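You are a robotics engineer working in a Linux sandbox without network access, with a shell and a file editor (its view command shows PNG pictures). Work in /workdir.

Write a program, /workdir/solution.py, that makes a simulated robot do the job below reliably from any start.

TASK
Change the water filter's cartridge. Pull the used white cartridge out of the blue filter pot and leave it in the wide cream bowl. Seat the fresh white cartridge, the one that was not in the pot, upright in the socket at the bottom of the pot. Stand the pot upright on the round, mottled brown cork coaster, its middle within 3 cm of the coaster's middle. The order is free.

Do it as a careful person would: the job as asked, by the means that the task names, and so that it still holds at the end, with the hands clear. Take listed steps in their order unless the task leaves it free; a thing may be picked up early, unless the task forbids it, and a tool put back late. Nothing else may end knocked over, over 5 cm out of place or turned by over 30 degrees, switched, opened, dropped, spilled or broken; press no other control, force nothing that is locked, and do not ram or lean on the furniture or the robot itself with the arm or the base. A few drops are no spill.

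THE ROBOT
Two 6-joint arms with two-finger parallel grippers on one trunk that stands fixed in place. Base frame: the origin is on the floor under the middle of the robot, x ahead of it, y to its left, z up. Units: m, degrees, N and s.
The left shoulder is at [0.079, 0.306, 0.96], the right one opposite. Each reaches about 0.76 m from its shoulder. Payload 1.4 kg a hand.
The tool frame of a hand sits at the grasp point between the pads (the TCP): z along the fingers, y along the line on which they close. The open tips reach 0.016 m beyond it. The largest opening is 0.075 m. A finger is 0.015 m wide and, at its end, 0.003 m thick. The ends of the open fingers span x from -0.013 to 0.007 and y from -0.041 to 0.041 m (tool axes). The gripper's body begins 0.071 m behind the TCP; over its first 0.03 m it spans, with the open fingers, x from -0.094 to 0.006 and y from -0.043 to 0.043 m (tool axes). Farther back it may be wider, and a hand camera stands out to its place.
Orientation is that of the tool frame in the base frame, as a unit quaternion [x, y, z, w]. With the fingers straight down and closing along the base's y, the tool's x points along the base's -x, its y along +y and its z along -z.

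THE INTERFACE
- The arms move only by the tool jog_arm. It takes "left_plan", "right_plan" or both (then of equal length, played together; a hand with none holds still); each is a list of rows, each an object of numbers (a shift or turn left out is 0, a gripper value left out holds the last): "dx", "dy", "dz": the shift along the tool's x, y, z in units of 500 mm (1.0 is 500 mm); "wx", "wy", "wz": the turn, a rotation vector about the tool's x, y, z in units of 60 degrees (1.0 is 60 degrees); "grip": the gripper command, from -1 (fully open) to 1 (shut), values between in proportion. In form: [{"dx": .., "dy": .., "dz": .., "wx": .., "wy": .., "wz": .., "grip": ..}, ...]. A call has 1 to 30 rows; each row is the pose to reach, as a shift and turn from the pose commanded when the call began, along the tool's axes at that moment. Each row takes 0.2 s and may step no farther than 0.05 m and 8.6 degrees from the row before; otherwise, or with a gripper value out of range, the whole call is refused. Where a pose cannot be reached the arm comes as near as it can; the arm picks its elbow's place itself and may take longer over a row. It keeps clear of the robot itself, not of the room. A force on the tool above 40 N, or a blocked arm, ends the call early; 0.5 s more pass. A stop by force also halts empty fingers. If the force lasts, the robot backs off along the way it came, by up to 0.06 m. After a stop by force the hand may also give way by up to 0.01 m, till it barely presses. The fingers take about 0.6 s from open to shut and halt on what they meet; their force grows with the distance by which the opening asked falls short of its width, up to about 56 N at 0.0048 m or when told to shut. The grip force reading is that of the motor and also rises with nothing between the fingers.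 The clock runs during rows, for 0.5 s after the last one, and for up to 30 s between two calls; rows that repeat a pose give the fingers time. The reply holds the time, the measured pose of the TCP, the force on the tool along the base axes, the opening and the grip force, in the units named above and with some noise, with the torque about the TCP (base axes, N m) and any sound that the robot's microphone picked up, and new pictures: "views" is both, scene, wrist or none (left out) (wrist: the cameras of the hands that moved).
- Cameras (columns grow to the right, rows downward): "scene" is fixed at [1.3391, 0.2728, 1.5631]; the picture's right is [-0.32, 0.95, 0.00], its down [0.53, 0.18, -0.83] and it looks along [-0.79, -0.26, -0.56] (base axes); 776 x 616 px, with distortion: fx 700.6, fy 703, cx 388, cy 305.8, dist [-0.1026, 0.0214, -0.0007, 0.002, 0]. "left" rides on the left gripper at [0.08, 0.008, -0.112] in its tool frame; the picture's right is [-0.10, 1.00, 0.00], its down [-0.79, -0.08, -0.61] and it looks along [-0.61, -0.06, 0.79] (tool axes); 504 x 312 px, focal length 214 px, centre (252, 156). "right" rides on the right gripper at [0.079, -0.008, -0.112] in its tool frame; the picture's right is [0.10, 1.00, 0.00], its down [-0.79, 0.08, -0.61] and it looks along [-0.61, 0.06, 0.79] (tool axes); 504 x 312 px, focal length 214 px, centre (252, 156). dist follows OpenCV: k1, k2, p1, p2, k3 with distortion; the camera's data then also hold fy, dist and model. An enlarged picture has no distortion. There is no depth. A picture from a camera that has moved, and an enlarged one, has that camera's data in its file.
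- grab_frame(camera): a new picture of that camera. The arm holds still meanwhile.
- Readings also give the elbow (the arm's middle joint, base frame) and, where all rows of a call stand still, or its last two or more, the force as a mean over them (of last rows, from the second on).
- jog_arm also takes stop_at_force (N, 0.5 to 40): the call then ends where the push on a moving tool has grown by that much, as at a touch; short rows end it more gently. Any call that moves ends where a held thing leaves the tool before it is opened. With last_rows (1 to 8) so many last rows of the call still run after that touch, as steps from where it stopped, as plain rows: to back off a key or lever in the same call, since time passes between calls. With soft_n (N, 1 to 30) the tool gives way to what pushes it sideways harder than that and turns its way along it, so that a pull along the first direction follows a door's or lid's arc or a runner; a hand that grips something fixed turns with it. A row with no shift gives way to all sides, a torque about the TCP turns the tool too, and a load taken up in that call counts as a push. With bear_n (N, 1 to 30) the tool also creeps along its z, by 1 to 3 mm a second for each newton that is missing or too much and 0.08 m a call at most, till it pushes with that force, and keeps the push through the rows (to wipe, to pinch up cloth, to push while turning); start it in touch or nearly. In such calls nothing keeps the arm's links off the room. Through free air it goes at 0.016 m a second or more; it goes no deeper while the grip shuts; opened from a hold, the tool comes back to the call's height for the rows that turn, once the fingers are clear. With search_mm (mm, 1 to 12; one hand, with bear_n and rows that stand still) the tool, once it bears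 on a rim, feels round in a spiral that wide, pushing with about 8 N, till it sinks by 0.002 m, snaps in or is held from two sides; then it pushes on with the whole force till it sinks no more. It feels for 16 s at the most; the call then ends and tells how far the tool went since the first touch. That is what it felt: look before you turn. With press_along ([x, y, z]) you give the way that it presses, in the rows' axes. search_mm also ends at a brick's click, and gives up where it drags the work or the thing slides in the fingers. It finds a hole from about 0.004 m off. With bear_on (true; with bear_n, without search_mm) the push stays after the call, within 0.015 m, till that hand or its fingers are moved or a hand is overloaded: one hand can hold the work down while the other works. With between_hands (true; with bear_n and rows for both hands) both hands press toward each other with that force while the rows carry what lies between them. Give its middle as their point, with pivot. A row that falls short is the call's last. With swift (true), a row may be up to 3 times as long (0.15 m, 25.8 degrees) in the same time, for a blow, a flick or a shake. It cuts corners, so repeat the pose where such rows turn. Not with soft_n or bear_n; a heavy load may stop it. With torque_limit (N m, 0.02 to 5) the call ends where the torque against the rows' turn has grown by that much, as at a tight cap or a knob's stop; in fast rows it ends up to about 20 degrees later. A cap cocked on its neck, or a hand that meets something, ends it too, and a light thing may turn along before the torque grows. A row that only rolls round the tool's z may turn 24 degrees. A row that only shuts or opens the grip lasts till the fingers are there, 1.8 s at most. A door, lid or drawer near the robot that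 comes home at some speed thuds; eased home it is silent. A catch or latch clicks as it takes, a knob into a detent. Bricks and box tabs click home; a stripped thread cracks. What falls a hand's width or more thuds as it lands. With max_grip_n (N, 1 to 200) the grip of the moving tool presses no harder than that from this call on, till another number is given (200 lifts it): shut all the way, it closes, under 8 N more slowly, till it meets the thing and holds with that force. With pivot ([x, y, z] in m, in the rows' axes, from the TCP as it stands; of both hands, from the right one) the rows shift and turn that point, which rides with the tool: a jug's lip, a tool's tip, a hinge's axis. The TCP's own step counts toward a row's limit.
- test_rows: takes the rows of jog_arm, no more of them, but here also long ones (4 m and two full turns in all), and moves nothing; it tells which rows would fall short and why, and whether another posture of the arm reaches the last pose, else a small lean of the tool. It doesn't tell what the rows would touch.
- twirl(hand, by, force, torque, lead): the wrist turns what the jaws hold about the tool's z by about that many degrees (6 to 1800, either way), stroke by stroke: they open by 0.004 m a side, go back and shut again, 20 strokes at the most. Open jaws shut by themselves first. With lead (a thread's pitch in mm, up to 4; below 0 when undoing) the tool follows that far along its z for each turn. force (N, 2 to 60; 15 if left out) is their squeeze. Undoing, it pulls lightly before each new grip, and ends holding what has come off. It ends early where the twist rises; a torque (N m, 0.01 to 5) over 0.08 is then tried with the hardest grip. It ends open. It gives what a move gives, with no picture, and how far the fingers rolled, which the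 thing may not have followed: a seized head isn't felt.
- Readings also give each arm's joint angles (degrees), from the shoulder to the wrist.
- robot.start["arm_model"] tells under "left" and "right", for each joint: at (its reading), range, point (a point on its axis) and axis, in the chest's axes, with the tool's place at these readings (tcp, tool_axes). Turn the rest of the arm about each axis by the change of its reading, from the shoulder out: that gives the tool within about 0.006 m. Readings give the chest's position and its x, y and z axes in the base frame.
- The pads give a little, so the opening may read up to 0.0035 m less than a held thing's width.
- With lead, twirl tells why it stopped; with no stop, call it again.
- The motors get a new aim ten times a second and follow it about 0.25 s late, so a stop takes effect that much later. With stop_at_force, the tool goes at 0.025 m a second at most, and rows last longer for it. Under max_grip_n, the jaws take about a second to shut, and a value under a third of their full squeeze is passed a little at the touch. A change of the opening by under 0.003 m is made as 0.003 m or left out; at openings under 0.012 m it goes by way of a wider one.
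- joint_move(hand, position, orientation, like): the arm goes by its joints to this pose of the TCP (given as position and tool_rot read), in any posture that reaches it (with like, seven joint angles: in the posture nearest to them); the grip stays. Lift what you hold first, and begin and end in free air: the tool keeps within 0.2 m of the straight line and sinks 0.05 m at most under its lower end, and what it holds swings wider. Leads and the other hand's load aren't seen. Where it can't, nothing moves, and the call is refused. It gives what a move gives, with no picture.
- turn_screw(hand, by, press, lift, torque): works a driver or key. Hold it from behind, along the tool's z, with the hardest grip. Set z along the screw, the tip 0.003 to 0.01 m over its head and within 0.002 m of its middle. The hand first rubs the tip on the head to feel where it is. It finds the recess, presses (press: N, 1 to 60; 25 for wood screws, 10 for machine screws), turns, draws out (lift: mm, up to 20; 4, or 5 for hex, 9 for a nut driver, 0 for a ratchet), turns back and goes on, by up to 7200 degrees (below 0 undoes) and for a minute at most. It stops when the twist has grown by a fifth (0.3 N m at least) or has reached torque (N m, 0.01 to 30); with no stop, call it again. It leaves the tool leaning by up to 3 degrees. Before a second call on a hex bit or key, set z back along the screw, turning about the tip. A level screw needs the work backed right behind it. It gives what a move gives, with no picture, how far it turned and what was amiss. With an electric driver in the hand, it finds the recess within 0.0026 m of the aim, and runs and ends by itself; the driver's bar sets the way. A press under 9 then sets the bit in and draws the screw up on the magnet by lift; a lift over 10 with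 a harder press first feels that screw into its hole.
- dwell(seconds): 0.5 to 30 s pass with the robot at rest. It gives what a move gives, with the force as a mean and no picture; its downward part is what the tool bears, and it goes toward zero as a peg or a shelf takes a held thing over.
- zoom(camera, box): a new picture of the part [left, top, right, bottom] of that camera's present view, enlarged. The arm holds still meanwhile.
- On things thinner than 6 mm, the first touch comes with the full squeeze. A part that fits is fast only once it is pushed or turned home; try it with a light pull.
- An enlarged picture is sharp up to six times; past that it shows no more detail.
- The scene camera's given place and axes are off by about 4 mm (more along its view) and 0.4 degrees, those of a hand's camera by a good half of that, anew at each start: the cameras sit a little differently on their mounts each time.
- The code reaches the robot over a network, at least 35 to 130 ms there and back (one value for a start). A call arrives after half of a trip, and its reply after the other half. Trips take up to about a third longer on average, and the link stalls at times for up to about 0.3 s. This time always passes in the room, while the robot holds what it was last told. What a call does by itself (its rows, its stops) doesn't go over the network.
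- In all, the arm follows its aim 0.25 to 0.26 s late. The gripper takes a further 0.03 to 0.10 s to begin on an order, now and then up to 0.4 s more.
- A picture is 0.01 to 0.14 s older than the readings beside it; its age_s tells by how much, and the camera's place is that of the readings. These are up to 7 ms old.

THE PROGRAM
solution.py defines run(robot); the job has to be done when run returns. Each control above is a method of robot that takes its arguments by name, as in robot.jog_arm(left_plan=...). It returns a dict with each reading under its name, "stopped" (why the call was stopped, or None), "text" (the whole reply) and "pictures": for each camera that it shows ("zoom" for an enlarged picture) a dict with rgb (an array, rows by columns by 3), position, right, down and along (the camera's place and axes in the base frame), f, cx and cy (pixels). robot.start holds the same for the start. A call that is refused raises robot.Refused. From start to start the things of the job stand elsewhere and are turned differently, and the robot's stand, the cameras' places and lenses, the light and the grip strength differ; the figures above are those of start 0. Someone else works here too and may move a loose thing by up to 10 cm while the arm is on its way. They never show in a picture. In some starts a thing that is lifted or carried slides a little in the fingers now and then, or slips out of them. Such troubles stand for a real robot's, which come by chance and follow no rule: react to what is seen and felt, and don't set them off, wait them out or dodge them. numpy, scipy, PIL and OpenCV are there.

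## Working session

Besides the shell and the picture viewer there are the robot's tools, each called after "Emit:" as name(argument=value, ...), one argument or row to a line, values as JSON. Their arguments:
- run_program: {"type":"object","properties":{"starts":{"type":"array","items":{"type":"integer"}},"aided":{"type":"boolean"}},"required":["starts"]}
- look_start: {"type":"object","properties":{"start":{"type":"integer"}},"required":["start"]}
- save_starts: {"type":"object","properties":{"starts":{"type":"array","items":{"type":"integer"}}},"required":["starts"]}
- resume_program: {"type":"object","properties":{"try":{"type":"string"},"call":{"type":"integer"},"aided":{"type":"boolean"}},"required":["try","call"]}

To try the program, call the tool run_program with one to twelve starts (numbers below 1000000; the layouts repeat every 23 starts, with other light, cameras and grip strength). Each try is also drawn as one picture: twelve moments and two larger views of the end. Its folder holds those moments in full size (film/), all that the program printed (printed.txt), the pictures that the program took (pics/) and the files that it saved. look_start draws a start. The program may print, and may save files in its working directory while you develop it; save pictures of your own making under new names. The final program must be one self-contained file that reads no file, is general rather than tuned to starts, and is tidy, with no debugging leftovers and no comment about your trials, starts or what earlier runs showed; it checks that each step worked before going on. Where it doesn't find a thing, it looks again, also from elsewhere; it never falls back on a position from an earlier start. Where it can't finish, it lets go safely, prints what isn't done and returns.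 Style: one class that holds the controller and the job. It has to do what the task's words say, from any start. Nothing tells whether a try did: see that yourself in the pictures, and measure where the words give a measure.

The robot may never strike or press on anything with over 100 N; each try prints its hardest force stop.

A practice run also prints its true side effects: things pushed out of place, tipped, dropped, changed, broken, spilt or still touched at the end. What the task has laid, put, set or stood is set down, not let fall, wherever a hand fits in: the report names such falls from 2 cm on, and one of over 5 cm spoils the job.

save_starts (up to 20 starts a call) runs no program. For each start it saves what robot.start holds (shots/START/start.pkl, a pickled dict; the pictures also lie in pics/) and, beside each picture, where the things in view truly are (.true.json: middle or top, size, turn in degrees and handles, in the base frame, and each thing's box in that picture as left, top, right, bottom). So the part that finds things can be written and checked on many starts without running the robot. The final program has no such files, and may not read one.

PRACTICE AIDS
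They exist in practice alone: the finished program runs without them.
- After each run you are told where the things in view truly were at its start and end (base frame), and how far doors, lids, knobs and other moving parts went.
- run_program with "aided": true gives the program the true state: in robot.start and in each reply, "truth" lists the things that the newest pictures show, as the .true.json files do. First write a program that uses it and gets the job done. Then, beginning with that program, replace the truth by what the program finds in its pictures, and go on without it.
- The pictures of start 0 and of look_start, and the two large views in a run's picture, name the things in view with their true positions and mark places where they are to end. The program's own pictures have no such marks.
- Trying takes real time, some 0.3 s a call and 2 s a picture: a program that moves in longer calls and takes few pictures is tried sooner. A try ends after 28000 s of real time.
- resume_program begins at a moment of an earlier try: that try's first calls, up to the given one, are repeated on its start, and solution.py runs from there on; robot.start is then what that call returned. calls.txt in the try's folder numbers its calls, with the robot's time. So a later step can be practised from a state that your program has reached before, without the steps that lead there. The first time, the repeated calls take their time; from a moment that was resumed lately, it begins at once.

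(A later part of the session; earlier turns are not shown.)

View /workdir/tmp/m.png

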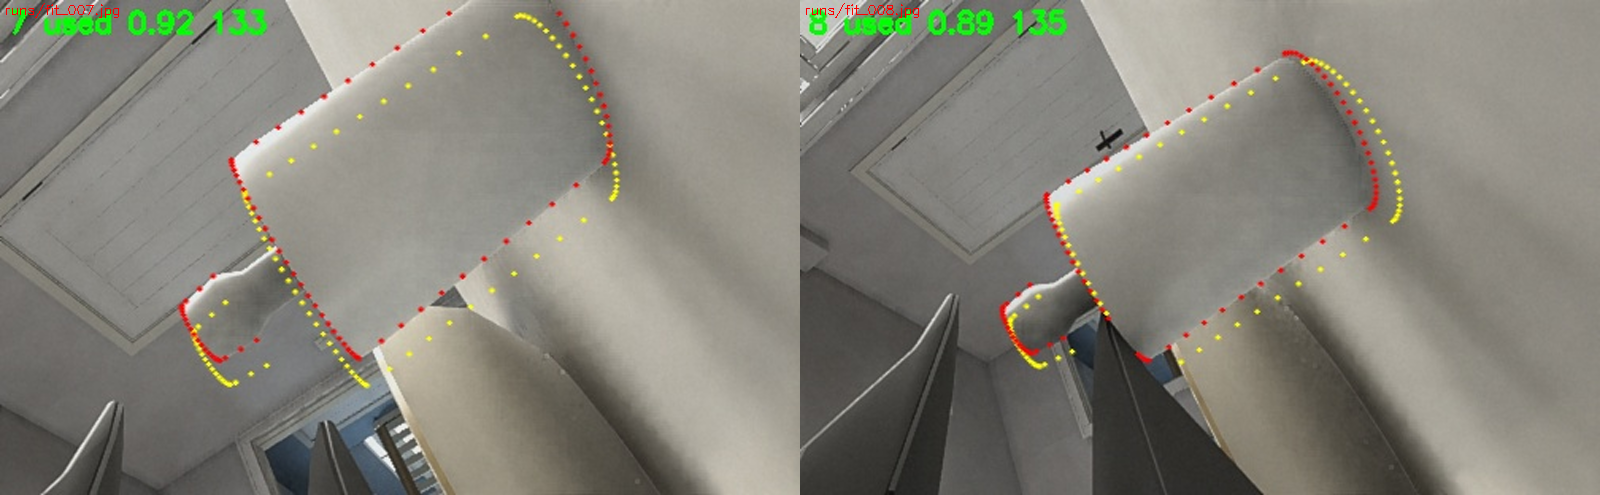

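```bash
cd /workdir && ls && wc -l src/*.py && cat build.sh && cat src/a_head.py src/b_vision.py
```

```text
__pycache__
base_exp.py
build.sh
debug.py
dev.py
kin.py
lg.sh
mkexp.py
mont.py
pics
prof.py
runs
shots
solution.py
src
start0
t1.py
t10.py
t11.py
t12.py
t2.py
t3.py
t4.py
t5.py
t6.py
t7.py
t8.py
t9.py
tmp
   56 src/a_head.py
  254 src/b_vision.py
  258 src/c_arm.py
   81 src/d_search.py
  264 src/e_control.py
  246 src/ee_look.py
  177 src/f_plan.py
  248 src/g_job.py
 1584 total
#!/bin/bash
# build.sh [final]
cd /workdir
if [ "$1" = final ]; then cat src/*.py > solution.py; else
{ cat src/*.py; echo; echo "_LOGGED = '''survey park travel sight sight_load sight_content align_scene locate approach choose_grip pick lower release put lift relay move_pot discard_used seat_fresh plan_relay recover scan insert has_moved let_go'''.split()"; cat debug.py; [ -n "$1" ] && cat "$1"; } > solution.py; fi
python3 -m py_compile solution.py && wc -l solution.py
"""Change the water filter's cartridge and stand the pot on the cork coaster.

All things are solids of revolution. They are found by fitting their outlines to the pictures:
roughly with the scene camera, then with the camera of the hand that is about to touch them.
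Lengths are in metres; angles are in degrees unless they are joint angles (radians).
"""
import itertools
from collections import Counter
from functools import partial
from types import SimpleNamespace as Record

import cv2
import numpy as np
from scipy.spatial.transform import Rotation

UP = np.array([0.0, 0.0, 1.0])
HANDS = ("left", "right")
COUNTER_Z = 0.914
WORK_AREA = ((0.2, 1.1), (-0.8, 0.7))      # the ranges of x and y in which things are sought

# A shape has an outer and an inner profile (heights, radii) and the edges that it shows.
# A ring is (radius, height, arc seen from above, arc seen from below, cue), a side is
# (radius, height, radius, height, cue); the cue tells how the picture changes across that edge, going outward.
POT = Record(
    radius=0.070, height=0.124,
    outer=([0.0, 0.012, 0.020, 0.124], [0.058, 0.0658, 0.0655, 0.0696]),
    inner=([0.018, 0.019, 0.124], [0.0, 0.061, 0.0657]),
    rings=[(0.0693, 0.1235, "far", "near", "less blue"), (0.0657, 0.124, "all", "none", "lighter"),
           (0.0658, 0.0115, "near", "near", "less blue")],
    sides=[(0.0659, 0.030, 0.0695, 0.120, "less blue")])
CARTRIDGE = Record(
    radius=0.026, height=0.088,
    outer=([0.0, 0.060, 0.0601, 0.072, 0.077, 0.088], [0.020, 0.026, 0.006, 0.006, 0.009, 0.008]),
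    inner=None,
    rings=[(0.0243, 0.060, "all", "none", "lighter"), (0.026, 0.060, "none", "near", "any"),
           (0.020, 0.0, "near", "all", "any"), (0.008, 0.088, "far", "near", "any")],
    sides=[(0.020, 0.0, 0.026, 0.060, "any"), (0.009, 0.077, 0.008, 0.088, "any")])
BOWL = Record(
    radius=0.158, height=0.067,
    outer=([0.0, 0.015, 0.035, 0.055, 0.067], [0.075, 0.110, 0.140, 0.154, 0.156]),
    inner=([0.006, 0.0061, 0.018, 0.035, 0.050, 0.067], [0.0, 0.075, 0.105, 0.130, 0.143, 0.151]),
    rings=[(0.157, 0.0665, "far", "near", "any"), (0.158, 0.063, "near", "none", "less warm")], sides=[])
COASTER = Record(
    radius=0.048, height=0.006, outer=([0.0, 0.006], [0.048, 0.048]), inner=None,
    rings=[(0.048, 0.006, "far", "none", "less warm"), (0.048, 0.0, "near", "none", "less warm")], sides=[])

SOCKET_FLOOR, SOCKET_TOP = 0.020, 0.036    # above the pot's foot
KNOB, WAIST = 0.082, 0.038                 # where the pads can take a cartridge, above its foot
LYING = 84.3                               # the lean of a cartridge that lies on its tapered side
FULL_OPENING, GRIP_OPENING = 0.075, 0.040
STANDOFF = 0.04                            # how far back along the fingers a hand stops before it closes in
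CARRY, OVER_POT = 0.028, 0.145             # how high a foot is carried, and lifted to pass the pot's rim
UNFIT = 100.0                              # the cost of a pose that cannot be taken
SHAPES = {"pot": POT, "bowl": BOWL, "coaster": COASTER, "used": CARTRIDGE, "fresh": CARTRIDGE}
TITLES = {"pot": "the pot", "bowl": "the bowl", "coaster": "the coaster",
          "used": "the used cartridge", "fresh": "the fresh cartridge"}


# ---------------------------------------------------------------- geometry

def unit(v):
    v = np.asarray(v, float)
    return v / np.maximum(np.linalg.norm(v, axis=-1, keepdims=True), 1e-12)


def turn(rotvec):
    return Rotation.from_rotvec(rotvec).as_matrix()


def rotvec(matrix):
    return Rotation.from_matrix(matrix).as_rotvec()


def nearest_rotation(matrix):
    u, _, vt = np.linalg.svd(matrix)
    return u @ vt


def angle_between(a, b):
    return float(np.degrees(np.arccos(np.clip(unit(a) @ unit(b), -1, 1))))


def turn_onto(a, b):
    """The smallest rotation that takes direction a to direction b."""
    return turn(unit(np.cross(a, b)) * np.radians(angle_between(a, b)))


def heading(azimuth):
    angle = np.radians(azimuth)
    return np.stack([np.cos(angle), np.sin(angle), 0 * angle], -1)


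def flat_distance(a, b):
    return float(np.linalg.norm((np.asarray(a) - b)[:2]))


def body(shape, foot, axis=UP):
    """A shape placed with the middle of its foot at a point and its axis along a direction."""
    return Record(shape=shape, foot=np.array(foot, float), axis=unit(axis))


def cylindrical(thing, points):
    """Distance from a thing's axis and height above its foot."""
    d = points - thing.foot
    height = d @ thing.axis
    return np.sqrt(np.maximum((d * d).sum(-1) - height ** 2, 0)), height


def inside(thing, points, shrink=0.0):
    radius, height = cylindrical(thing, points)
    shape = thing.shape
    solid = (height > shrink) & (height < shape.height - shrink)
    solid &= radius < np.interp(height, *shape.outer) - shrink
    if shape.inner:
        solid &= radius > np.interp(height, *shape.inner) - (height < shape.inner[0][0])
    return solid


# ---------------------------------------------------------------- pictures

def make_view(picture):
    axes = nearest_rotation(np.array([picture["right"], picture["down"], picture["along"]], float))
    rgb = np.asarray(picture["rgb"], np.float32)
    return Record(rgb=rgb, eye=np.array(picture["position"], float), axes=axes,
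                  focal=np.array([picture["f"], picture.get("fy", picture["f"])]),
                  centre=np.array([picture["cx"], picture["cy"]]) - 0.5,
                  dist=picture.get("dist"), size=np.array(rgb.shape[1::-1]), slopes={},
                  mask=np.zeros(rgb.shape[:2], np.float32))


def project(view, points):
    """Pixels of points; those behind or far beside the camera land outside the picture."""
    d = (np.asarray(points) - view.eye) @ view.axes.T
    x, y = (d[..., k] / np.maximum(d[..., 2], 1e-4) for k in (0, 1))
    if view.dist is not None:
        k1, k2, p1, p2, k3 = view.dist
        rr = np.minimum(x * x + y * y, 1.2)
        gain = 1 + rr * (k1 + rr * (k2 + rr * k3))
        x, y = (x * gain + 2 * p1 * x * y + p2 * (rr + 2 * x * x),
                y * gain + 2 * p2 * x * y + p1 * (rr + 2 * y * y))
    return np.stack([x, y], -1) * view.focal + view.centre


def pixels_per_metre(view, point):
    return view.focal[0] / max((point - view.eye) @ view.axes[2], 0.02)


def in_picture(view, pixels, margin=2):
    return ((pixels > margin) & (pixels < view.size - 1 - margin)).all(-1)


def sample(image, pixels):
    """Bilinear samples of an image, zero outside it."""
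    flat = np.clip(pixels, -9, 9999).reshape(-1, 2).astype(np.float32)
    grid = np.pad(flat, ((0, 512 - len(flat) % 512), (0, 0))).reshape(-1, 512, 2)
    values = cv2.remap(image, grid, None, cv2.INTER_LINEAR)
    return values.reshape(-1, *image.shape[2:])[:len(flat)].reshape(pixels.shape[:-1] + image.shape[2:])


def tones(view, blur):
    """Lightness, blueness and greenness on log scales, so that a colour cast only shifts them."""
    r, g, b = np.moveaxis(np.log(cv2.GaussianBlur(view.rgb, (0, 0), blur) + 14), -1, 0)
    return np.dstack([(r + g + b) / 3, b - r, g - (r + b) / 2])


def edge_strength(view, blur, pixels, normals, cues):
    """How plainly (0 to 1) the expected edge shows at pixels[i, ...] across normals[i]."""
    if blur not in view.slopes:
        image = tones(view, blur)
        gain = 2.5 * np.hypot(blur, 1.0) / 8
        view.slopes[blur] = [cv2.Sobel(image, -1, dx, 1 - dx, scale=gain) for dx in (1, 0)]
    gx, gy = (sample(g, pixels) for g in view.slopes[blur])
    nx, ny = (normals[:, k].reshape((-1,) + (1,) * (gx.ndim - 1)) for k in (0, 1))
    across, along = gx * nx + gy * ny, gy * nx - gx * ny
    strength = np.zeros(pixels.shape[:-1], np.float32)
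    for cue in set(cues):
        pick = cues == cue
        if cue == "any":
            step, skew = (np.linalg.norm(g[pick], axis=-1) for g in (across, along))
        else:
            channel, sign = {"lighter": (0, 1), "darker": (0, -1), "less blue": (1, -1), "less warm": (1, 1)}[cue]
            step, skew = np.maximum(sign * across[pick][..., channel], 0), along[pick][..., channel]
        strength[pick] = step / (step + 0.12) * step ** 2 / (step ** 2 + 2 * skew ** 2 + 1e-6)
    return strength


def outline(view, thing, others=(), count=48, whole=False):
    """Points on a thing's edges, their outward normals in the picture and their cues.

    Those that cannot be seen are left out; with whole, only those that the thing itself hides.
    """
    axis, shape = thing.axis, thing.shape
    distance, eye_height = cylindrical(thing, view.eye)
    front = unit(view.eye - thing.foot - eye_height * axis)
    side = np.cross(axis, front)
    points, tangents, inward, cues = [], [], [], []
    for radius, height, from_above, from_below, cue in shape.rings:
        n = max(16, int(count * np.sqrt(radius / shape.radius)))
        angles = (np.arange(n) + 0.5) * 2 * np.pi / n
        nearness = np.cos(angles) - radius / max(distance, radius)
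        arc = from_above if eye_height > height + 0.06 * distance else from_below
        angles = angles[(arc == "all") | (arc == np.where(nearness > 0, "near", "far"))]
        out = np.outer(np.cos(angles), front) + np.outer(np.sin(angles), side)
        points.append(thing.foot + height * axis + radius * out)
        tangents.append(np.cross(axis, out))
        inward.append(-out)
        cues += [cue] * len(angles)
    for r0, h0, r1, h1, cue in shape.sides:
        cosine = (r0 + (r1 - r0) / (h1 - h0) * (eye_height - h0)) / max(distance, 1e-6)
        if abs(cosine) > 0.9:
            continue
        share = np.linspace(0.1, 0.9, max(3, int(count / 4 * (h1 - h0) / shape.height)))
        for sign in (-1, 1):
            out = cosine * front + sign * np.sqrt(1 - cosine ** 2) * side
            run = (h1 - h0) * axis + (r1 - r0) * out
            points.append(thing.foot + h0 * axis + r0 * out + np.outer(share, run))
            tangents.append(np.tile(unit(run), (len(share), 1)))
            inward.append(np.tile(-out, (len(share), 1)))
            cues += [cue] * len(share)
    points, tangents, inward = (np.vstack(a) for a in (points, tangents, inward))
    pixels = project(view, points)
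    normals = unit(project(view, points + 1e-4 * tangents) - pixels)[:, ::-1] * [1, -1]
    normals *= -np.sign(((project(view, points + 1e-4 * inward) - pixels) * normals).sum(-1))[:, None]
    seen = in_sight(view.eye, points, [thing]) if whole else visible(view, points, [thing, *others])
    return points[seen], normals[seen], np.array(cues)[seen]


def in_sight(eye, points, things):
    """Which points the things do not hide from an eye."""
    reach = np.minimum(np.linalg.norm(eye - points, axis=-1), 0.3)
    rays = points[:, None] + (unit(eye - points) * reach[:, None])[:, None] * np.linspace(0.01, 1, 120)[:, None]
    seen = np.ones(len(points), bool)
    for thing in things:
        seen &= ~inside(thing, rays, 0.0007).any(1)
    return seen


def visible(view, points, things):
    """Which points lie in the picture and are hidden neither by the things nor by the view's mask."""
    pixels = project(view, points)
    return in_picture(view, pixels) & (sample(view.mask, pixels) < 0.5) & in_sight(view.eye, points, things)


def middle(thing):
    return thing.foot + thing.axis * thing.shape.height / 2


def slide_to_edges(view, thing, others, span):
    """Shift a thing across and along the line of sight, up to span, to where its outline fits best."""
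    scale = pixels_per_metre(view, middle(thing))
    step = max(1.5, span * scale / 16)
    ticks = np.arange(-16, 17) * step
    ticks = ticks[np.abs(ticks) <= span * scale + 1]
    shifts = np.stack(np.meshgrid(ticks, ticks), -1).reshape(-1, 2)
    sight = middle(thing) - view.eye
    best = (-1.0, thing)
    for depth in (0.0, -0.4 * span, 0.4 * span):
        trial = body(thing.shape, thing.foot + depth * unit(sight), thing.axis)
        points, normals, cues = outline(view, trial, others)
        if len(points) < 8:
            continue
        pixels = project(view, points)[:, None] + shifts
        scores = edge_strength(view, round(0.7 * step, 0), pixels, normals, cues).mean(0)
        scores *= 1 - 0.1 * (shifts ** 2).sum(1) / (span * scale) ** 2
        k = np.argmax(scores)
        if scores[k] > best[0]:
            best = (scores[k], body(thing.shape, trial.foot + shifts[k] / scale @ view.axes[:2], thing.axis))
    return best[1]


def fit(view, guess, others=(), span=0.02, shift_spread=(0.02, 0.02, 0.02), lean_spread=5.0):
    """Fit a thing's pose to the edges of a picture, near a guess that is trusted as the spreads say.

    The result also tells the share of its outline that the picture bears out (support)
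    and the number of outline points in view (count).
    """
    thing = slide_to_edges(view, guess, others, span) if span else guess
    scale = pixels_per_metre(view, middle(thing))
    prior = 1 / np.r_[shift_spread, [np.radians(lean_spread)] * 3] ** 2
    fine = max(0.35, 0.0002 * scale)
    support, count = 0.0, 0
    for width in (0.006, 0.004, 0.003, 0.002, 0.0015, 0.0015):
        width = max(2.5, width * scale * max(1.0, thing.shape.radius / 0.06))
        points, normals, cues = outline(view, thing, others, 96)
        count = len(points)
        if count < 12:
            support = 0.0
            break
        pixels = project(view, points)
        offsets = np.linspace(-width, width, 41)
        strength = edge_strength(view, max(0.7, round(width / 6)),
                                 pixels[:, None] + offsets[:, None] * normals[:, None], normals, cues)
        peak = np.argmax(strength * (1 - 0.3 * (offsets / width) ** 2), axis=1)
        top = strength[np.arange(count), peak]
        crest = np.maximum(strength - 0.85 * top[:, None], 0) * (np.abs(np.arange(41) - peak[:, None]) < 9) + 1e-9
        found = (crest * offsets).sum(1) / crest.sum(1)
        weight = np.clip((top - 0.08) / 0.3, 0, 1)
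        shifting = np.stack([((project(view, points + 1e-4 * e) - pixels) * normals).sum(1) / 1e-4
                             for e in np.eye(3)], 1)
        slope = np.hstack([shifting, np.cross(points - middle(thing), shifting)])
        so_far = np.r_[middle(thing) - middle(guess), np.cross(guess.axis, thing.axis)]
        change = np.zeros(6)
        for tolerance in (width, width / 2, width / 4, width / 4):
            w = weight / (1 + ((found - slope @ change) / tolerance) ** 2) ** 2 / (4 * fine) ** 2
            change = np.linalg.solve(slope.T @ (slope * w[:, None]) + np.diag(prior),
                                     slope.T @ (w * found) - prior * so_far)
        axis = turn(change[3:]) @ thing.axis
        thing = body(thing.shape, middle(thing) + change[:3] - axis * thing.shape.height / 2, axis)
        support = float(np.mean((top > 0.15) & (np.abs(found - slope @ change) < width / 2.5)))
    return Record(**vars(body(thing.shape, thing.foot, thing.axis)), support=support, count=count)
```

```bash
cd /workdir && cat src/c_arm.py src/d_search.py src/e_control.py
```

```text
# ---------------------------------------------------------------- arms

def make_arm(model, chest, camera, tool_position, tool_axes):
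    """Link lengths, joint limits and the camera's housing of one arm.

    Its joint angles are: azimuth, rise of the upper arm, bend of the elbow, bend of the wrist,
    sideways swing of the hand and roll.
    """
    base, shoulder, _, elbow, wrist, swing, roll = np.array(model["point"]) + chest
    axes = nearest_rotation(np.array(model["tool_axes"]).T)
    tcp = np.array(model["tcp"]) + chest
    hinge = roll + axes[:, 2] * ((swing - roll) @ axes[:, 2])
    corners = np.array(list(itertools.product((-0.011, 0.011), (-0.011, 0.011), (-0.024, -0.002))))
    arm = Record(base=np.r_[base[:2], shoulder[2]], offset=flat_distance(shoulder, base),
                 upper=np.linalg.norm(elbow - shoulder), fore=np.linalg.norm(wrist - elbow),
                 link=np.linalg.norm(hinge - wrist), hinge=axes.T @ (hinge - tcp),
                 camera=(camera.eye + corners @ camera.axes - tool_position) @ tool_axes)
    joints, _ = solve_joints(arm, tcp, axes)
    travel = np.radians(np.delete(np.array(model["range"]) - np.array(model["at"])[:, None], 2, axis=0))
    out = heading(np.degrees(joints[0]))
    senses = np.sign([model["axis"][0][2], -1, 1, 1, np.dot(model["axis"][5], out), model["axis"][6] @ axes[:, 2]])
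    arm.limits = np.sort(joints[:, None] + senses[:, None] * travel, axis=1)
    return arm


def solve_joints(arm, position, axes):
    """Joint angles for tool poses, and how much farther the arm could stretch."""
    hinge = position + axes @ arm.hinge - arm.base
    azimuth = np.arctan2(hinge[..., 1], hinge[..., 0])
    out = heading(np.degrees(azimuth))
    x, z = axes[..., 0], axes[..., 2]
    pitch = np.arctan2(z[..., 2], (z * out).sum(-1))
    swing = np.arcsin(np.clip((z * np.cross(UP, out)).sum(-1), -1, 1))
    far = (hinge * out).sum(-1) - arm.offset - arm.link * np.cos(pitch)
    high = hinge[..., 2] - arm.link * np.sin(pitch)
    stretch = np.hypot(far, high)
    bend = np.arccos(np.clip((stretch ** 2 - arm.upper ** 2 - arm.fore ** 2) / (2 * arm.upper * arm.fore), -1, 0.995))
    rise = np.arctan2(high, far) + np.arctan2(arm.fore * np.sin(bend), arm.upper + arm.fore * np.cos(bend))
    level_x = np.sin(pitch)[..., None] * out - np.cos(pitch)[..., None] * UP
    roll = np.arctan2((x * np.cross(z, level_x)).sum(-1), (x * level_x).sum(-1))
    return np.stack([azimuth, rise, bend, rise - bend - pitch, swing, roll], -1), arm.upper + arm.fore - stretch


def solve_pose(arm, joints):
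    """The tool's position and axes for joint angles, and the shoulder, elbow, wrist and hinge."""
    azimuth, rise, bend, wrist, swing, roll = (joints[..., k, None] for k in range(6))
    out = heading(np.degrees(azimuth[..., 0]))
    pitch = rise - bend - wrist
    points = [arm.base + arm.offset * out]
    for length, angle in ((arm.upper, rise), (arm.fore, rise - bend), (arm.link, pitch)):
        points.append(points[-1] + length * (np.cos(angle) * out + np.sin(angle) * UP))
    z = np.cos(swing) * (np.cos(pitch) * out + np.sin(pitch) * UP) + np.sin(swing) * np.cross(UP, out)
    level_x = np.sin(pitch) * out - np.cos(pitch) * UP
    x = np.cos(roll) * level_x + np.sin(roll) * np.cross(z, level_x)
    axes = np.stack([x, np.cross(z, x), z], -1)
    return points[-1] - axes @ arm.hinge, axes, np.stack(points, -2)


def within_reach(arm, position, axes):
    """The nearest tool poses that the arm can take."""
    return solve_pose(arm, np.clip(solve_joints(arm, position, axes)[0], *(arm.limits + [0.01, -0.01]).T))[:2]


def azimuth_of(arm, point):
    d = np.asarray(point) - arm.base
    return np.degrees(np.arctan2(d[..., 1], d[..., 0]))


def tool_axes(azimuth, tilt, roll=0.0):
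    """Tool axes with the fingers tilted from straight down toward an azimuth, then rolled."""
    angles = np.stack(np.broadcast_arrays(azimuth, 180.0 - np.asarray(tilt), roll), -1)
    return Rotation.from_euler("ZYZ", angles, degrees=True).as_matrix()


def stance(azimuth, lean=0.0, spin=0.0):
    """A thing's forward, left and up axes: facing an azimuth, its foot swung forward by lean, then spun."""
    angles = np.stack(np.broadcast_arrays(azimuth, -np.asarray(lean), spin), -1)
    return Rotation.from_euler("ZYZ", angles, degrees=True).as_matrix()


def upright(thing):
    return thing.axis[2] > 0.9


def foot_azimuth(thing):
    """The direction in which the foot of a leaning or lying thing points."""
    return np.degrees(np.arctan2(-thing.axis[1], -thing.axis[0]))


def lying(centre, azimuth, level=COUNTER_Z):
    """A cartridge that lies on a level surface with its middle over a point."""
    axis = stance(azimuth, LYING)[:, 2]
    foot = centre[:2] - axis[:2] * CARTRIDGE.height / 2
    return body(CARTRIDGE, [*foot, level + CARTRIDGE.outer[1][0]], axis)


def leaning(centre, azimuth, lean):
    """A cartridge with its middle at a point."""
    axis = stance(azimuth, lean)[:, 2]
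    return body(CARTRIDGE, centre - axis * CARTRIDGE.height / 2, axis)


def rested(seen, like):
    """A measured thing, put right so that it stands or lies as another does, on the same surface."""
    if upright(like):
        return body(like.shape, [*seen.foot[:2], like.foot[2]])
    return lying(middle(seen), foot_azimuth(seen), like.foot[2] - CARTRIDGE.outer[1][0])


def moved(thing, position, axes):
    """A thing given in a tool's frame, in the base frame."""
    return body(thing.shape, position + axes @ thing.foot, axes @ thing.axis)


def in_tool_frame(thing, position, axes):
    return body(thing.shape, (thing.foot - position) @ axes, thing.axis @ axes)


def as_gripped(thing, position, axes):
    """A thing in the tool's frame once the pads have shut; they square a cartridge up with themselves."""
    load = in_tool_frame(thing, position, axes)
    if thing.shape is CARTRIDGE:
        height, axis = -load.foot @ load.axis, unit(load.axis * [1, 0, 1])
        load = body(CARTRIDGE, (load.foot + height * load.axis) * [1, 0, 1] - height * axis, axis)
    return load


def opening_for(load):
    """How wide the fingers open to let go of a load."""
    return FULL_OPENING if -load.foot @ load.axis < (KNOB + WAIST) / 2 else GRIP_OPENING


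def tool_for(load, foot, frame):
    """Tool poses that put a load's foot at a point, in a stance; the pads close along its left axis."""
    left = unit([0, 1, 0] - load.axis[1] * load.axis)
    axes = frame @ np.array([np.cross(left, load.axis), left, load.axis])
    return foot - axes @ load.foot, axes


def backed(pose, distance):
    """Tool poses drawn back along the fingers."""
    return pose[0] - distance * pose[1][..., 2], pose[1]


def grid(*values):
    """All combinations of the values, as one flat array for each argument."""
    return [a.ravel() for a in np.meshgrid(*values, indexing="ij")]


def tightness(room, ample):
    """A cost that grows from zero as room falls short of ample, and is UNFIT when there is none."""
    return np.clip(1 - room / ample, 0, 1) ** 2 + UNFIT * (room <= 0)


def straight(start, end):
    """Tool poses, close together, along a straight line."""
    shift, twist = end[0] - start[0], rotvec(end[1] @ start[1].T)
    count = int(max(np.linalg.norm(shift) / 0.008, np.linalg.norm(twist) / 0.03)) + 2
    share = np.linspace(0, 1, count)[:, None]
    return start[0] + share * shift, turn(share * twist) @ start[1]


def joined(paths):
    return tuple(np.concatenate(part) for part in zip(*paths))


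def paced(arm, path, step):
    """Poses along a path, one for each row: at most step apart, closer at both ends and where the elbow turns fast."""
    positions, axes = path
    twists = rotvec(axes[1:] @ np.swapaxes(axes[:-1], 1, 2))
    rows = np.max([np.linalg.norm(np.diff(positions, axis=0), axis=1) / step,
                   np.linalg.norm(twists, axis=1) / min(0.11, 4 * step),
                   np.abs(np.diff(solve_joints(arm, *path)[0][:, 2])) / (8 * step)], axis=0)
    done = np.r_[0, np.cumsum(rows + 1e-9)]
    count = int(np.ceil(done[-1])) + 2 * (done[-1] > 2)
    speed = np.minimum(1, np.minimum(np.arange(1, count + 1), np.arange(count, 0, -1)) / 3)
    index = np.interp(np.cumsum(speed) / speed.sum() * done[-1], done, np.arange(len(done)))
    k = np.minimum(index.astype(int), len(twists) - 1)
    share = (index - k)[:, None]
    return positions[k] + share * (positions[k + 1] - positions[k]), turn(share * twists[k]) @ axes[k]


def hand_balls(arm, opening):
    """Balls (x, y, z, radius in the tool frame) that cover the hand; the first four are the fingers' ends."""
    half = opening / 2
    balls = [(x, sign * (half + y), z, radius) for x, y, z, radius in
             ((-0.002, 0.002, 0.008, 0.008), (-0.006, 0.005, -0.010, 0.011), (-0.009, 0.009, -0.030, 0.014),
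              (-0.010, 0.014, -0.055, 0.016), (-0.040, 0.012, -0.055, 0.016)) for sign in (-1, 1)]
    balls += [(x, y, -0.087, 0.019) for x in (-0.013, -0.045, -0.078) for y in (-0.028, 0.0, 0.028)]
    balls += [(arm.hinge[0], 0.0, z, 0.033) for z in (-0.12, -0.15)]
    housing = arm.camera.mean(0)
    balls += [(*(housing + share * (np.array([-0.02, 0.0, -0.135]) - housing)), 0.007) for share in (0.25, 0.5, 0.75)]
    return np.array(balls + [(*corner, 0.001) for corner in arm.camera])


def fingers(arm, opening):
    """Centres and radii of the hand's balls that its own camera can see."""
    balls = hand_balls(arm, opening)[:19]
    return balls[:, :3], balls[:, 3]


def arm_balls(arm, position, axes, opening):
    """Centres and radii of balls that cover the hand and the links at tool poses."""
    balls = hand_balls(arm, opening)
    chain = solve_pose(arm, solve_joints(arm, position, axes)[0])[2]
    links = [chain[..., k, :] * (1 - share) + chain[..., k + 1, :] * share + (k == 1) * 0.015 * UP
             for k, n in enumerate((6, 7, 2)) for share in np.arange(1, n + 1) / n]
    centres = np.concatenate([position[..., None, :] + balls[:, :3] @ np.swapaxes(axes, -1, -2),
                              np.stack(links, -2)], -2)
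    return centres, np.r_[balls[:, 3], np.full(len(links), 0.038)]


def gap(thing, points, hollow=False):
    """Distance of points from a thing, below zero inside it. A pot counts as filled unless hollow."""
    radius, height = cylindrical(thing, points)
    shape = thing.shape
    if shape is BOWL:
        depth = height - np.interp(radius, shape.inner[1][1:], shape.inner[0][1:])
        near_rim = np.hypot(radius - 0.154, height - 0.063) - 0.005
        return np.where(radius < 0.154, np.minimum(0.8 * depth, near_rim),
                        np.where(height < 0.063, radius - shape.radius, near_rim))
    beside, above = radius - shape.radius, np.abs(height - shape.height / 2) - shape.height / 2
    if hollow and shape is POT:
        beside = np.maximum(beside, np.interp(height, *shape.inner) - radius)
    return np.where(np.maximum(beside, above) > 0, np.hypot(np.maximum(beside, 0), np.maximum(above, 0)),
                    np.maximum(beside, above))


def surface_points(thing):
    """Points round a thing at each height of its profile."""
    first = unit(np.cross(thing.axis, [0.3, 0.9, 0.1]))
    angles = np.linspace(0, 2 * np.pi, 12, endpoint=False)
    ring = np.outer(np.cos(angles), first) + np.outer(np.sin(angles), np.cross(thing.axis, first))
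    return np.vstack([thing.foot + height * thing.axis + radius * ring for height, radius in zip(*thing.shape.outer)])


def mask_balls(view, centres, radii):
    """Mark the parts of a view that balls hide."""
    for centre, radius in zip(centres, radii):
        if (centre - view.eye) @ view.axes[2] > 0.05:
            pixel = tuple(int(c) for c in np.clip(project(view, centre), -9999, 9999))
            cv2.circle(view.mask, pixel, int(radius * pixels_per_metre(view, centre)) + 1, 1.0, -1)


def masked(view, things, window=None):
    """A view in which the pot and cartridges among things, and all outside a window of points, count as hidden."""
    def cover(points):
        corners = np.clip(project(view, points), -9999, 9999).astype(np.int32)
        return cv2.fillConvexPoly(np.zeros_like(view.mask), cv2.convexHull(corners), 1.0)

    parts = [view.mask] if window is None else [view.mask, 1 - cover(window)]
    for thing in things:
        if thing.shape in (POT, CARTRIDGE):
            points = surface_points(thing)
            parts.append(cover(points + 0.007 * unit(points - middle(thing))))
    return Record(**{**vars(view), "mask": np.max(parts, axis=0)})


# ---------------------------------------------------------------- searching a whole picture

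def circle(radius, height, count=12):
    return radius * heading(np.arange(count) * 360 / count) + height * UP


def against_counter(view, things):
    """A view's tones less those of the counter, which are taken from round things that stand on it."""
    image = tones(view, 1.0)
    points = np.vstack([thing.foot * [1, 1, 0] + circle(thing.shape.radius + 0.04, COUNTER_Z, 60) for thing in things])
    points = points[visible(view, points, things)]
    return image - np.median(sample(image, project(view, points)) if len(points) else image.reshape(-1, 3), axis=0)


def white_knob(image, view, shape, feet, axis):
    """Whether something white shows where the knob of a cartridge at each foot would be."""
    pixels = project(view, feet + KNOB * axis + circle(0.004, 0.0, 6)[:, None])
    light, blue, _ = np.moveaxis(sample(image, pixels), -1, 0)
    return ((sample(view.mask, pixels) < 0.5) & (light > -0.6) & (np.abs(blue) < 0.25)).all(0)


def colours_on_counter(image, view, shape, feet, axis):
    """How well (0 to 1) the colours at each foot suit a shape that rests on the counter."""
    def seen(offsets):
        pixels = project(view, feet + offsets[:, None])
        weight = in_picture(view, pixels) * (1 - sample(view.mask, pixels))
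        return sample(image, pixels), weight / (weight.sum(0) + 0.5)

    def mean(offsets):
        values, weight = seen(offsets)
        return (values * weight[..., None]).sum(0).T

    if shape is BOWL:
        values, weight = seen(np.vstack([circle(0.12, 0.04, 16), circle(0.06, 0.02, 8)]))
        cream = (np.abs(values[..., 0]) < 0.6) & (values[..., 1] < 0.02) & (values[..., 1] > -0.45)
        return np.clip((weight * cream).sum(0) / 0.8, 0, 1)
    values, weight = seen(circle(shape.radius + 0.016 + 0.03 * (axis[2] < 0.9), 0.0, 16) * [1, 1, 0])
    bare = (weight * (np.abs(values[..., 1]) < 0.13) * (np.abs(values[..., 0]) < 0.55)).sum(0)
    on_counter = np.clip(bare / 0.6, 0, 1)
    if shape is COASTER:
        _, blue, _ = mean(np.vstack([circle(0.042, 0.006, 16), circle(0.025, 0.006, 8)]))
        return on_counter * np.clip(-blue / 0.3, 0, 1)
    light, blue, _ = mean(np.outer([0.02, 0.03, 0.04], axis))
    white = np.clip(2 - np.abs(blue) / 0.15, 0, 1) * np.clip((light + 0.9) / 0.4, 0, 1)
    if axis[2] < 0.9:
        return on_counter * white
    mesh, blue, _ = mean(circle(0.016, 0.06))
    return on_counter * white * np.clip(-mesh / 0.3, 0, 1) * np.clip(2 - np.abs(blue) / 0.2, 0, 1)
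< truncated lines 309-335 >
...y: -entry[0]):
        if score > 0.08 and len(best) < 14 and all(
                flat_distance(middle(thing), middle(other)) > 0.03 or thing.axis @ other.axis < 0.7 for other in best):
            best.append(thing)
    return best


class CartridgeChange:
    """The controller and the job. A step that goes wrong raises RuntimeError and is planned anew."""

    def __init__(self, robot):
        self.robot = robot
        self.reading = robot.start
        self.scene = make_view(robot.start["pictures"]["scene"])
        self.scene_shift = np.zeros(3)
        self.arms, self.lenses = {}, {}
        for hand in HANDS:
            position, axes = self.read_pose(hand)
            lens = make_view(robot.start["pictures"][hand])
            self.arms[hand] = make_arm(robot.start["arm_model"][hand], np.array(robot.start["chest position"]),
                                       lens, position, axes)
            lens.eye, lens.axes = (lens.eye - position) @ axes, lens.axes @ axes
            mask_balls(lens, *fingers(self.arms[hand], GRIP_OPENING))
            self.lenses[hand] = lens
        self.aims = {hand: self.read_pose(hand) for hand in HANDS}
        # How far each hand truly hangs below its reading, and how it is turned about its outward and left axes.
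        self.droop = {hand: Record(drop=0.005, twist=np.radians([0.0, 1.0, 0.0])) for hand in HANDS}
        self.things = {}      # where things were last seen or left
        self.astray = {}      # where things were before they went missing
        self.ground = []      # points of the counter that things have stood on
        self.held = None
        self.troubles = Counter()
        self.chance = np.random.default_rng(0)

    # ------------------------------------------------------------ what is known

    def read_pose(self, hand):
        return (np.array(self.reading[hand + "_position"]),
                Rotation.from_quat(self.reading[hand + "_tool_rot"]).as_matrix())

    def with_droop(self, hand, position, axes, sign=1):
        """The true pose for a read one; with sign -1 the reverse."""
        droop = self.droop[hand]
        twist = stance(azimuth_of(self.arms[hand], position)) @ droop.twist
        return position - sign * droop.drop * UP, turn(sign * twist) @ axes

    def pose(self, hand):
        return self.with_droop(hand, *self.read_pose(hand))

    def width(self, hand):
        return self.reading[hand + "_width"]

    def load(self, hand):
        return self.held.load if self.held and self.held.hand == hand else None

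    def carried(self):
        """The held thing in the base frame."""
        return moved(self.held.load, *self.pose(self.held.hand))

    def others(self, *names):
        """All things that lie about, but for the named ones."""
        names += (self.held.name,) if self.held else ()
        if "pot" in names:
            names += tuple(self.contents("pot"))
        return [thing for name, thing in self.things.items() if name not in names]

    def in_view(self, *names):
        """The things that could hide the named ones."""
        things = {**self.things, **({self.held.name: self.carried()} if self.held else {})}
        return [thing for name, thing in things.items() if name not in names]

    def last_pose(self, name):
        return self.things.get(name) or self.astray.get(name)

    def holds(self, vessel, thing):
        """Whether a thing is a cartridge in the pot or in the bowl, whichever is named."""
        pose = self.last_pose(vessel)
        return (vessel in ("pot", "bowl") and pose is not None and thing.shape is CARTRIDGE
                and flat_distance(middle(thing), pose.foot) < 0.8 * pose.shape.radius)

    def contents(self, vessel):
        return [name for name, thing in self.things.items() if self.holds(vessel, thing)]

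    def place(self, name, thing):
        """Note a thing's new pose; what is in it goes along."""
        for content in self.contents(name):
            self.things[content].foot += thing.foot - self.last_pose(name).foot
        self.things[name] = body(thing.shape, thing.foot, thing.axis)
        self.astray.pop(name, None)

    def lose(self, name):
        if name in self.things:
            self.astray[name] = self.things.pop(name)

    def on_coaster(self):
        return ("pot" in self.things and "coaster" in self.things
                and flat_distance(self.things["pot"].foot, self.things["coaster"].foot) < 0.018)

    def seated(self, name):
        if "pot" not in self.things or name not in self.contents("pot"):
            return False
        offset = self.things[name].foot - self.things["pot"].foot - SOCKET_FLOOR * UP
        return abs(offset[2]) < 0.008 and np.hypot(*offset[:2]) < 0.01 and angle_between(self.things[name].axis, UP) < 9

    # ------------------------------------------------------------ what is possible

    def clearance(self, hand, pose, things, opening, load=None, hollow=False):
        """The least distance of an arm and its load from the counter and the things, for each pose."""
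        points, radii = arm_balls(self.arms[hand], *pose, opening)
        if load is not None:
            extra = pose[0][..., None, :] + surface_points(load) @ np.swapaxes(pose[1], -1, -2)
            points, radii = np.concatenate([points, extra], -2), np.r_[radii, np.zeros(extra.shape[-2])]
        room = (points[..., 2] - radii).min(-1) - COUNTER_Z
        for thing in things:
            room = np.minimum(room, (gap(thing, points, hollow) - radii).min(-1))
        return room

    def reach_cost(self, hand, pose):
        arm = self.arms[hand]
        joints, slack = solve_joints(arm, *self.with_droop(hand, *pose, -1))
        spare = np.minimum(joints - arm.limits[:, 0], arm.limits[:, 1] - joints).min(-1)
        return tightness(slack, 0.02) + tightness(spare, np.radians(7))

    def pose_cost(self, hand, poses, things, opening, load=None, hollow=False):
        """For each pose: zero if it is easy, more near the arm's limits or near things, UNFIT beyond."""
        cost = self.reach_cost(hand, poses)
        ok = cost < UNFIT
        if ok.any():
            room = self.clearance(hand, (poses[0][ok], poses[1][ok]), things, opening, load, hollow)
            cost[ok] += tightness(room, 0.015)
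        return cost

    def hiding_cost(self, hand, pose, name):
        """A cost for the share of a thing that others hide from a hand's camera at a pose."""
        eye, points = pose[0] + pose[1] @ self.lenses[hand].eye, surface_points(self.things[name])[::5]
        return 4 * np.mean(~in_sight(eye, points, self.others(name, "coaster")))

    def variety(self, count):
        """Small costs by chance, so that what went wrong is not tried in just the same way again."""
        return 0.15 * min(sum(self.troubles.values()), 5) * self.chance.random(count)

    # ------------------------------------------------------------ moving

    def send(self, hand, rows, aim):
        """Play rows that end at an aim; raises if they end early or the held thing is lost."""
        lead = self.aims[hand][0] - self.read_pose(hand)[0]
        self.reading = self.robot.jog_arm(**{hand + "_plan": rows})
        stopped, short = self.reading["stopped"], "out of reach" in self.reading["text"]
        position, axes = self.read_pose(hand)
        self.aims[hand] = (position, axes) if stopped else (position + lead, axes) if short else aim
        if self.load(hand) and self.width(hand) < 0.4 * self.held.width:
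            name, thing, self.held = self.held.name, self.carried(), None
            self.place(name, body(thing.shape, [*thing.foot[:2], COUNTER_Z]))
            if thing.shape is CARTRIDGE:
                self.lose(name)
            raise RuntimeError(f"{TITLES[name]} slipped out of the fingers")
        if stopped or short:
            raise RuntimeError(stopped or f"the {hand} hand cannot reach that far")

    def follow(self, hand, path, step, relax=False):
        """Play a path from the present pose on.

        The soft joints trail their aim. That lead is kept, or with relax given up along the way.
        A stretched arm sways, so it gets longer to settle.
        """
        arm = self.arms[hand]
        positions, axes = paced(arm, self.with_droop(hand, *path, -1), step)
        (position, frame), (aim, aim_axes) = self.read_pose(hand), self.aims[hand]
        relax = relax or np.linalg.norm(aim - position) > 0.06
        if relax and len(positions) < 4:
            positions, axes = (np.concatenate([part, [part[-1]] * 3]) for part in (positions, axes))
        share = np.linspace(1, 0 if relax else 1, len(positions) + 1)[1:, None]
        positions, axes = within_reach(arm, positions + share * (aim - position),
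                                       turn(share * rotvec(aim_axes @ frame.T)) @ axes)
        rest = 6 if solve_joints(arm, positions[-1], axes[-1])[1] < 0.012 else 1
        for first in range(0, len(positions), 30 - rest):
            part, (aim, aim_axes) = slice(first, first + 30 - rest), self.aims[hand]
            values = np.hstack([(positions[part] - aim) @ aim_axes / 0.5,
                                np.degrees(rotvec(aim_axes.T @ axes[part])) / 60])
            rows = [dict(zip(("dx", "dy", "dz", "wx", "wy", "wz"), row)) for row in values.tolist()]
            self.send(hand, rows + rows[-1:] * rest, (positions[part][-1], axes[part][-1]))

    def miss(self, hand, goal):
        """How far the grasp point, or the foot of a held cartridge, is from where a pose would have it."""
        (position, axes), load = self.pose(hand), self.load(hand)
        point = load.foot if load and load.shape is CARTRIDGE else np.zeros(3)
        return np.linalg.norm(position - goal[0] + (axes - goal[1]) @ point)

    def line(self, hand, goal, step=0.015, within=0.004, tries=4):
        """Go straight to a pose, and make up for what the soft joints leave short."""
        for _ in range(tries):
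            if self.miss(hand, goal) < within:
                break
            self.follow(hand, straight(self.pose(hand), goal), step)

    def shift(self, hand, offset, step=0.012):
        position, axes = self.pose(hand)
        self.follow(hand, straight((position, axes), (position + offset, axes)), step)

    def routes(self, hand, start, goal, level):
        """Ways between two poses: straight, round the side, low, over the top and, unless level, by the joints."""
        arm = self.arms[hand]
        side = np.cross(UP, unit((goal[0] - start[0]) * [1, 1, 0]))
        half = tuple(part[len(part) // 2] for part in straight(start, goal))
        low, high = sorted([start[0][2], goal[0][2]])
        vias = [[], *([(half[0] + offset * side, half[1])] for offset in (-0.12, -0.06, 0.06, 0.12))]
        vias += [[(np.r_[position[:2], height], axes) for position, axes in (start, goal)]
                 for height in (low, high, high + 0.04, high + 0.08, high + 0.14)]
        vias += [[(np.r_[half[0][:2], height], half[1])] for height in (low, high)]
        routes = [joined(map(straight, [start, *via], [*via, goal])) for via in vias]
        if not level:
            ends = [solve_joints(arm, *self.with_droop(hand, *pose, -1))[0] for pose in (start, goal)]
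            vias = [[[], [q + [0, 0.2, 0, 0, 0, 0]], [q + [0, 0.45, 0, 0, 0, 0]],
                     [q + [0, 0.3, 0, 0, 0, 0], np.r_[q[0], 1.85, 1.4, 1.1, 0, 0]]] for q in ends]
            for out, back in itertools.product(*vias):
                stops = [ends[0], *out, *back[::-1], ends[1]]
                joints = np.vstack([np.linspace(a, b, int(np.abs(b - a).max() / 0.02) + 2)
                                    for a, b in zip(stops, stops[1:])])
                routes.append(self.with_droop(hand, *solve_pose(arm, joints)[:2]))
        return routes

    def travel(self, hand, goal, step=0.03):
        """Go to a pose by the shortest way that keeps clear of things; loads are kept low and the pot level."""
        load = self.load(hand)
        level = load is not None and load.shape is POT
        things = self.others(*(["coaster"] if load is None or level else []))
        best = Record(cost=UNFIT / 10, route=None)
        for route in self.routes(hand, self.pose(hand), goal, level):
            reach = np.minimum(self.reach_cost(hand, route), 3)
            route = self.with_droop(hand, *within_reach(self.arms[hand], *self.with_droop(hand, *route, -1)))
            room = self.clearance(hand, route, things, self.width(hand), load)
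            covered = np.r_[0, np.cumsum(np.linalg.norm(np.diff(route[0], axis=0), axis=1))]
            wanted = np.minimum(room[0] + 0.15 * covered, room[-1] + 0.15 * (covered[-1] - covered))
            cost = (covered[-1] + 40 * np.max(np.minimum(wanted, 0.024 if load else 0.03) - room)
                    + 0.2 * (reach.max() - max(reach[0], reach[-1])) + (2 * route[0][:, 2].mean() if load else 0)
                    + UNFIT * (room.min() < min(0.002, room[0] - 0.002, room[-1] - 0.002)))
            if cost < best.cost:
                best = Record(cost=cost, route=route)
        if best.route is None:
            raise RuntimeError(f"there is no clear way for the {hand} hand")
        self.follow(hand, best.route, step, relax=load is None)
        self.line(hand, goal, within=0.008, tries=3)
        if self.miss(hand, goal) > 0.03:
            raise RuntimeError(f"the {hand} hand did not arrive")

    def set_opening(self, hand, opening):
        if abs(self.width(hand) - opening) > 0.004:
            self.send(hand, [{"grip": 1 - 2 * opening / FULL_OPENING}] * 3, self.aims[hand])

    def park(self, hand, elsewhere=False):
        """Fold an arm outward, where it hides the least from the scene camera."""
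        height = self.pose(hand)[0][2] - COUNTER_Z
        if height < 0.06:
            self.shift(hand, (0.07 - height) * UP, 0.03)
        arm = self.arms[hand]
        azimuths = np.sign(arm.base[1]) * np.array([25.0, 50.0, 75.0, 100.0, 120.0])
        poses = arm.base * [1, 1, 0] + 0.27 * heading(azimuths) + 1.13 * UP, tool_axes(azimuths, 40.0)
        marks = [surface_points(thing) for thing in self.things.values()]
        x, y = grid(np.arange(0.35, 0.9, 0.05), np.arange(-0.5, 0.4, 0.05))
        marks.append(np.stack([x, y, 0 * x + COUNTER_Z], -1))
        centres, radii = arm_balls(arm, *poses, self.width(hand))
        costs = np.abs(azimuths) / 2000 + self.pose_cost(hand, poses, self.others(), self.width(hand))
        for points in marks:
            beside = np.cross((centres - self.scene.eye)[:, :, None], unit(points - self.scene.eye))
            costs += (np.linalg.norm(beside, axis=-1) < radii[:, None] + 0.02).any(1).mean(-1)
        present = np.linalg.norm(poses[0] - self.pose(hand)[0], axis=1) < 0.03
        k = np.argmin(costs + (UNFIT if elsewhere else -0.05) * present)
        if not present[k]:
            self.travel(hand, (poses[0][k], poses[1][k]))
```

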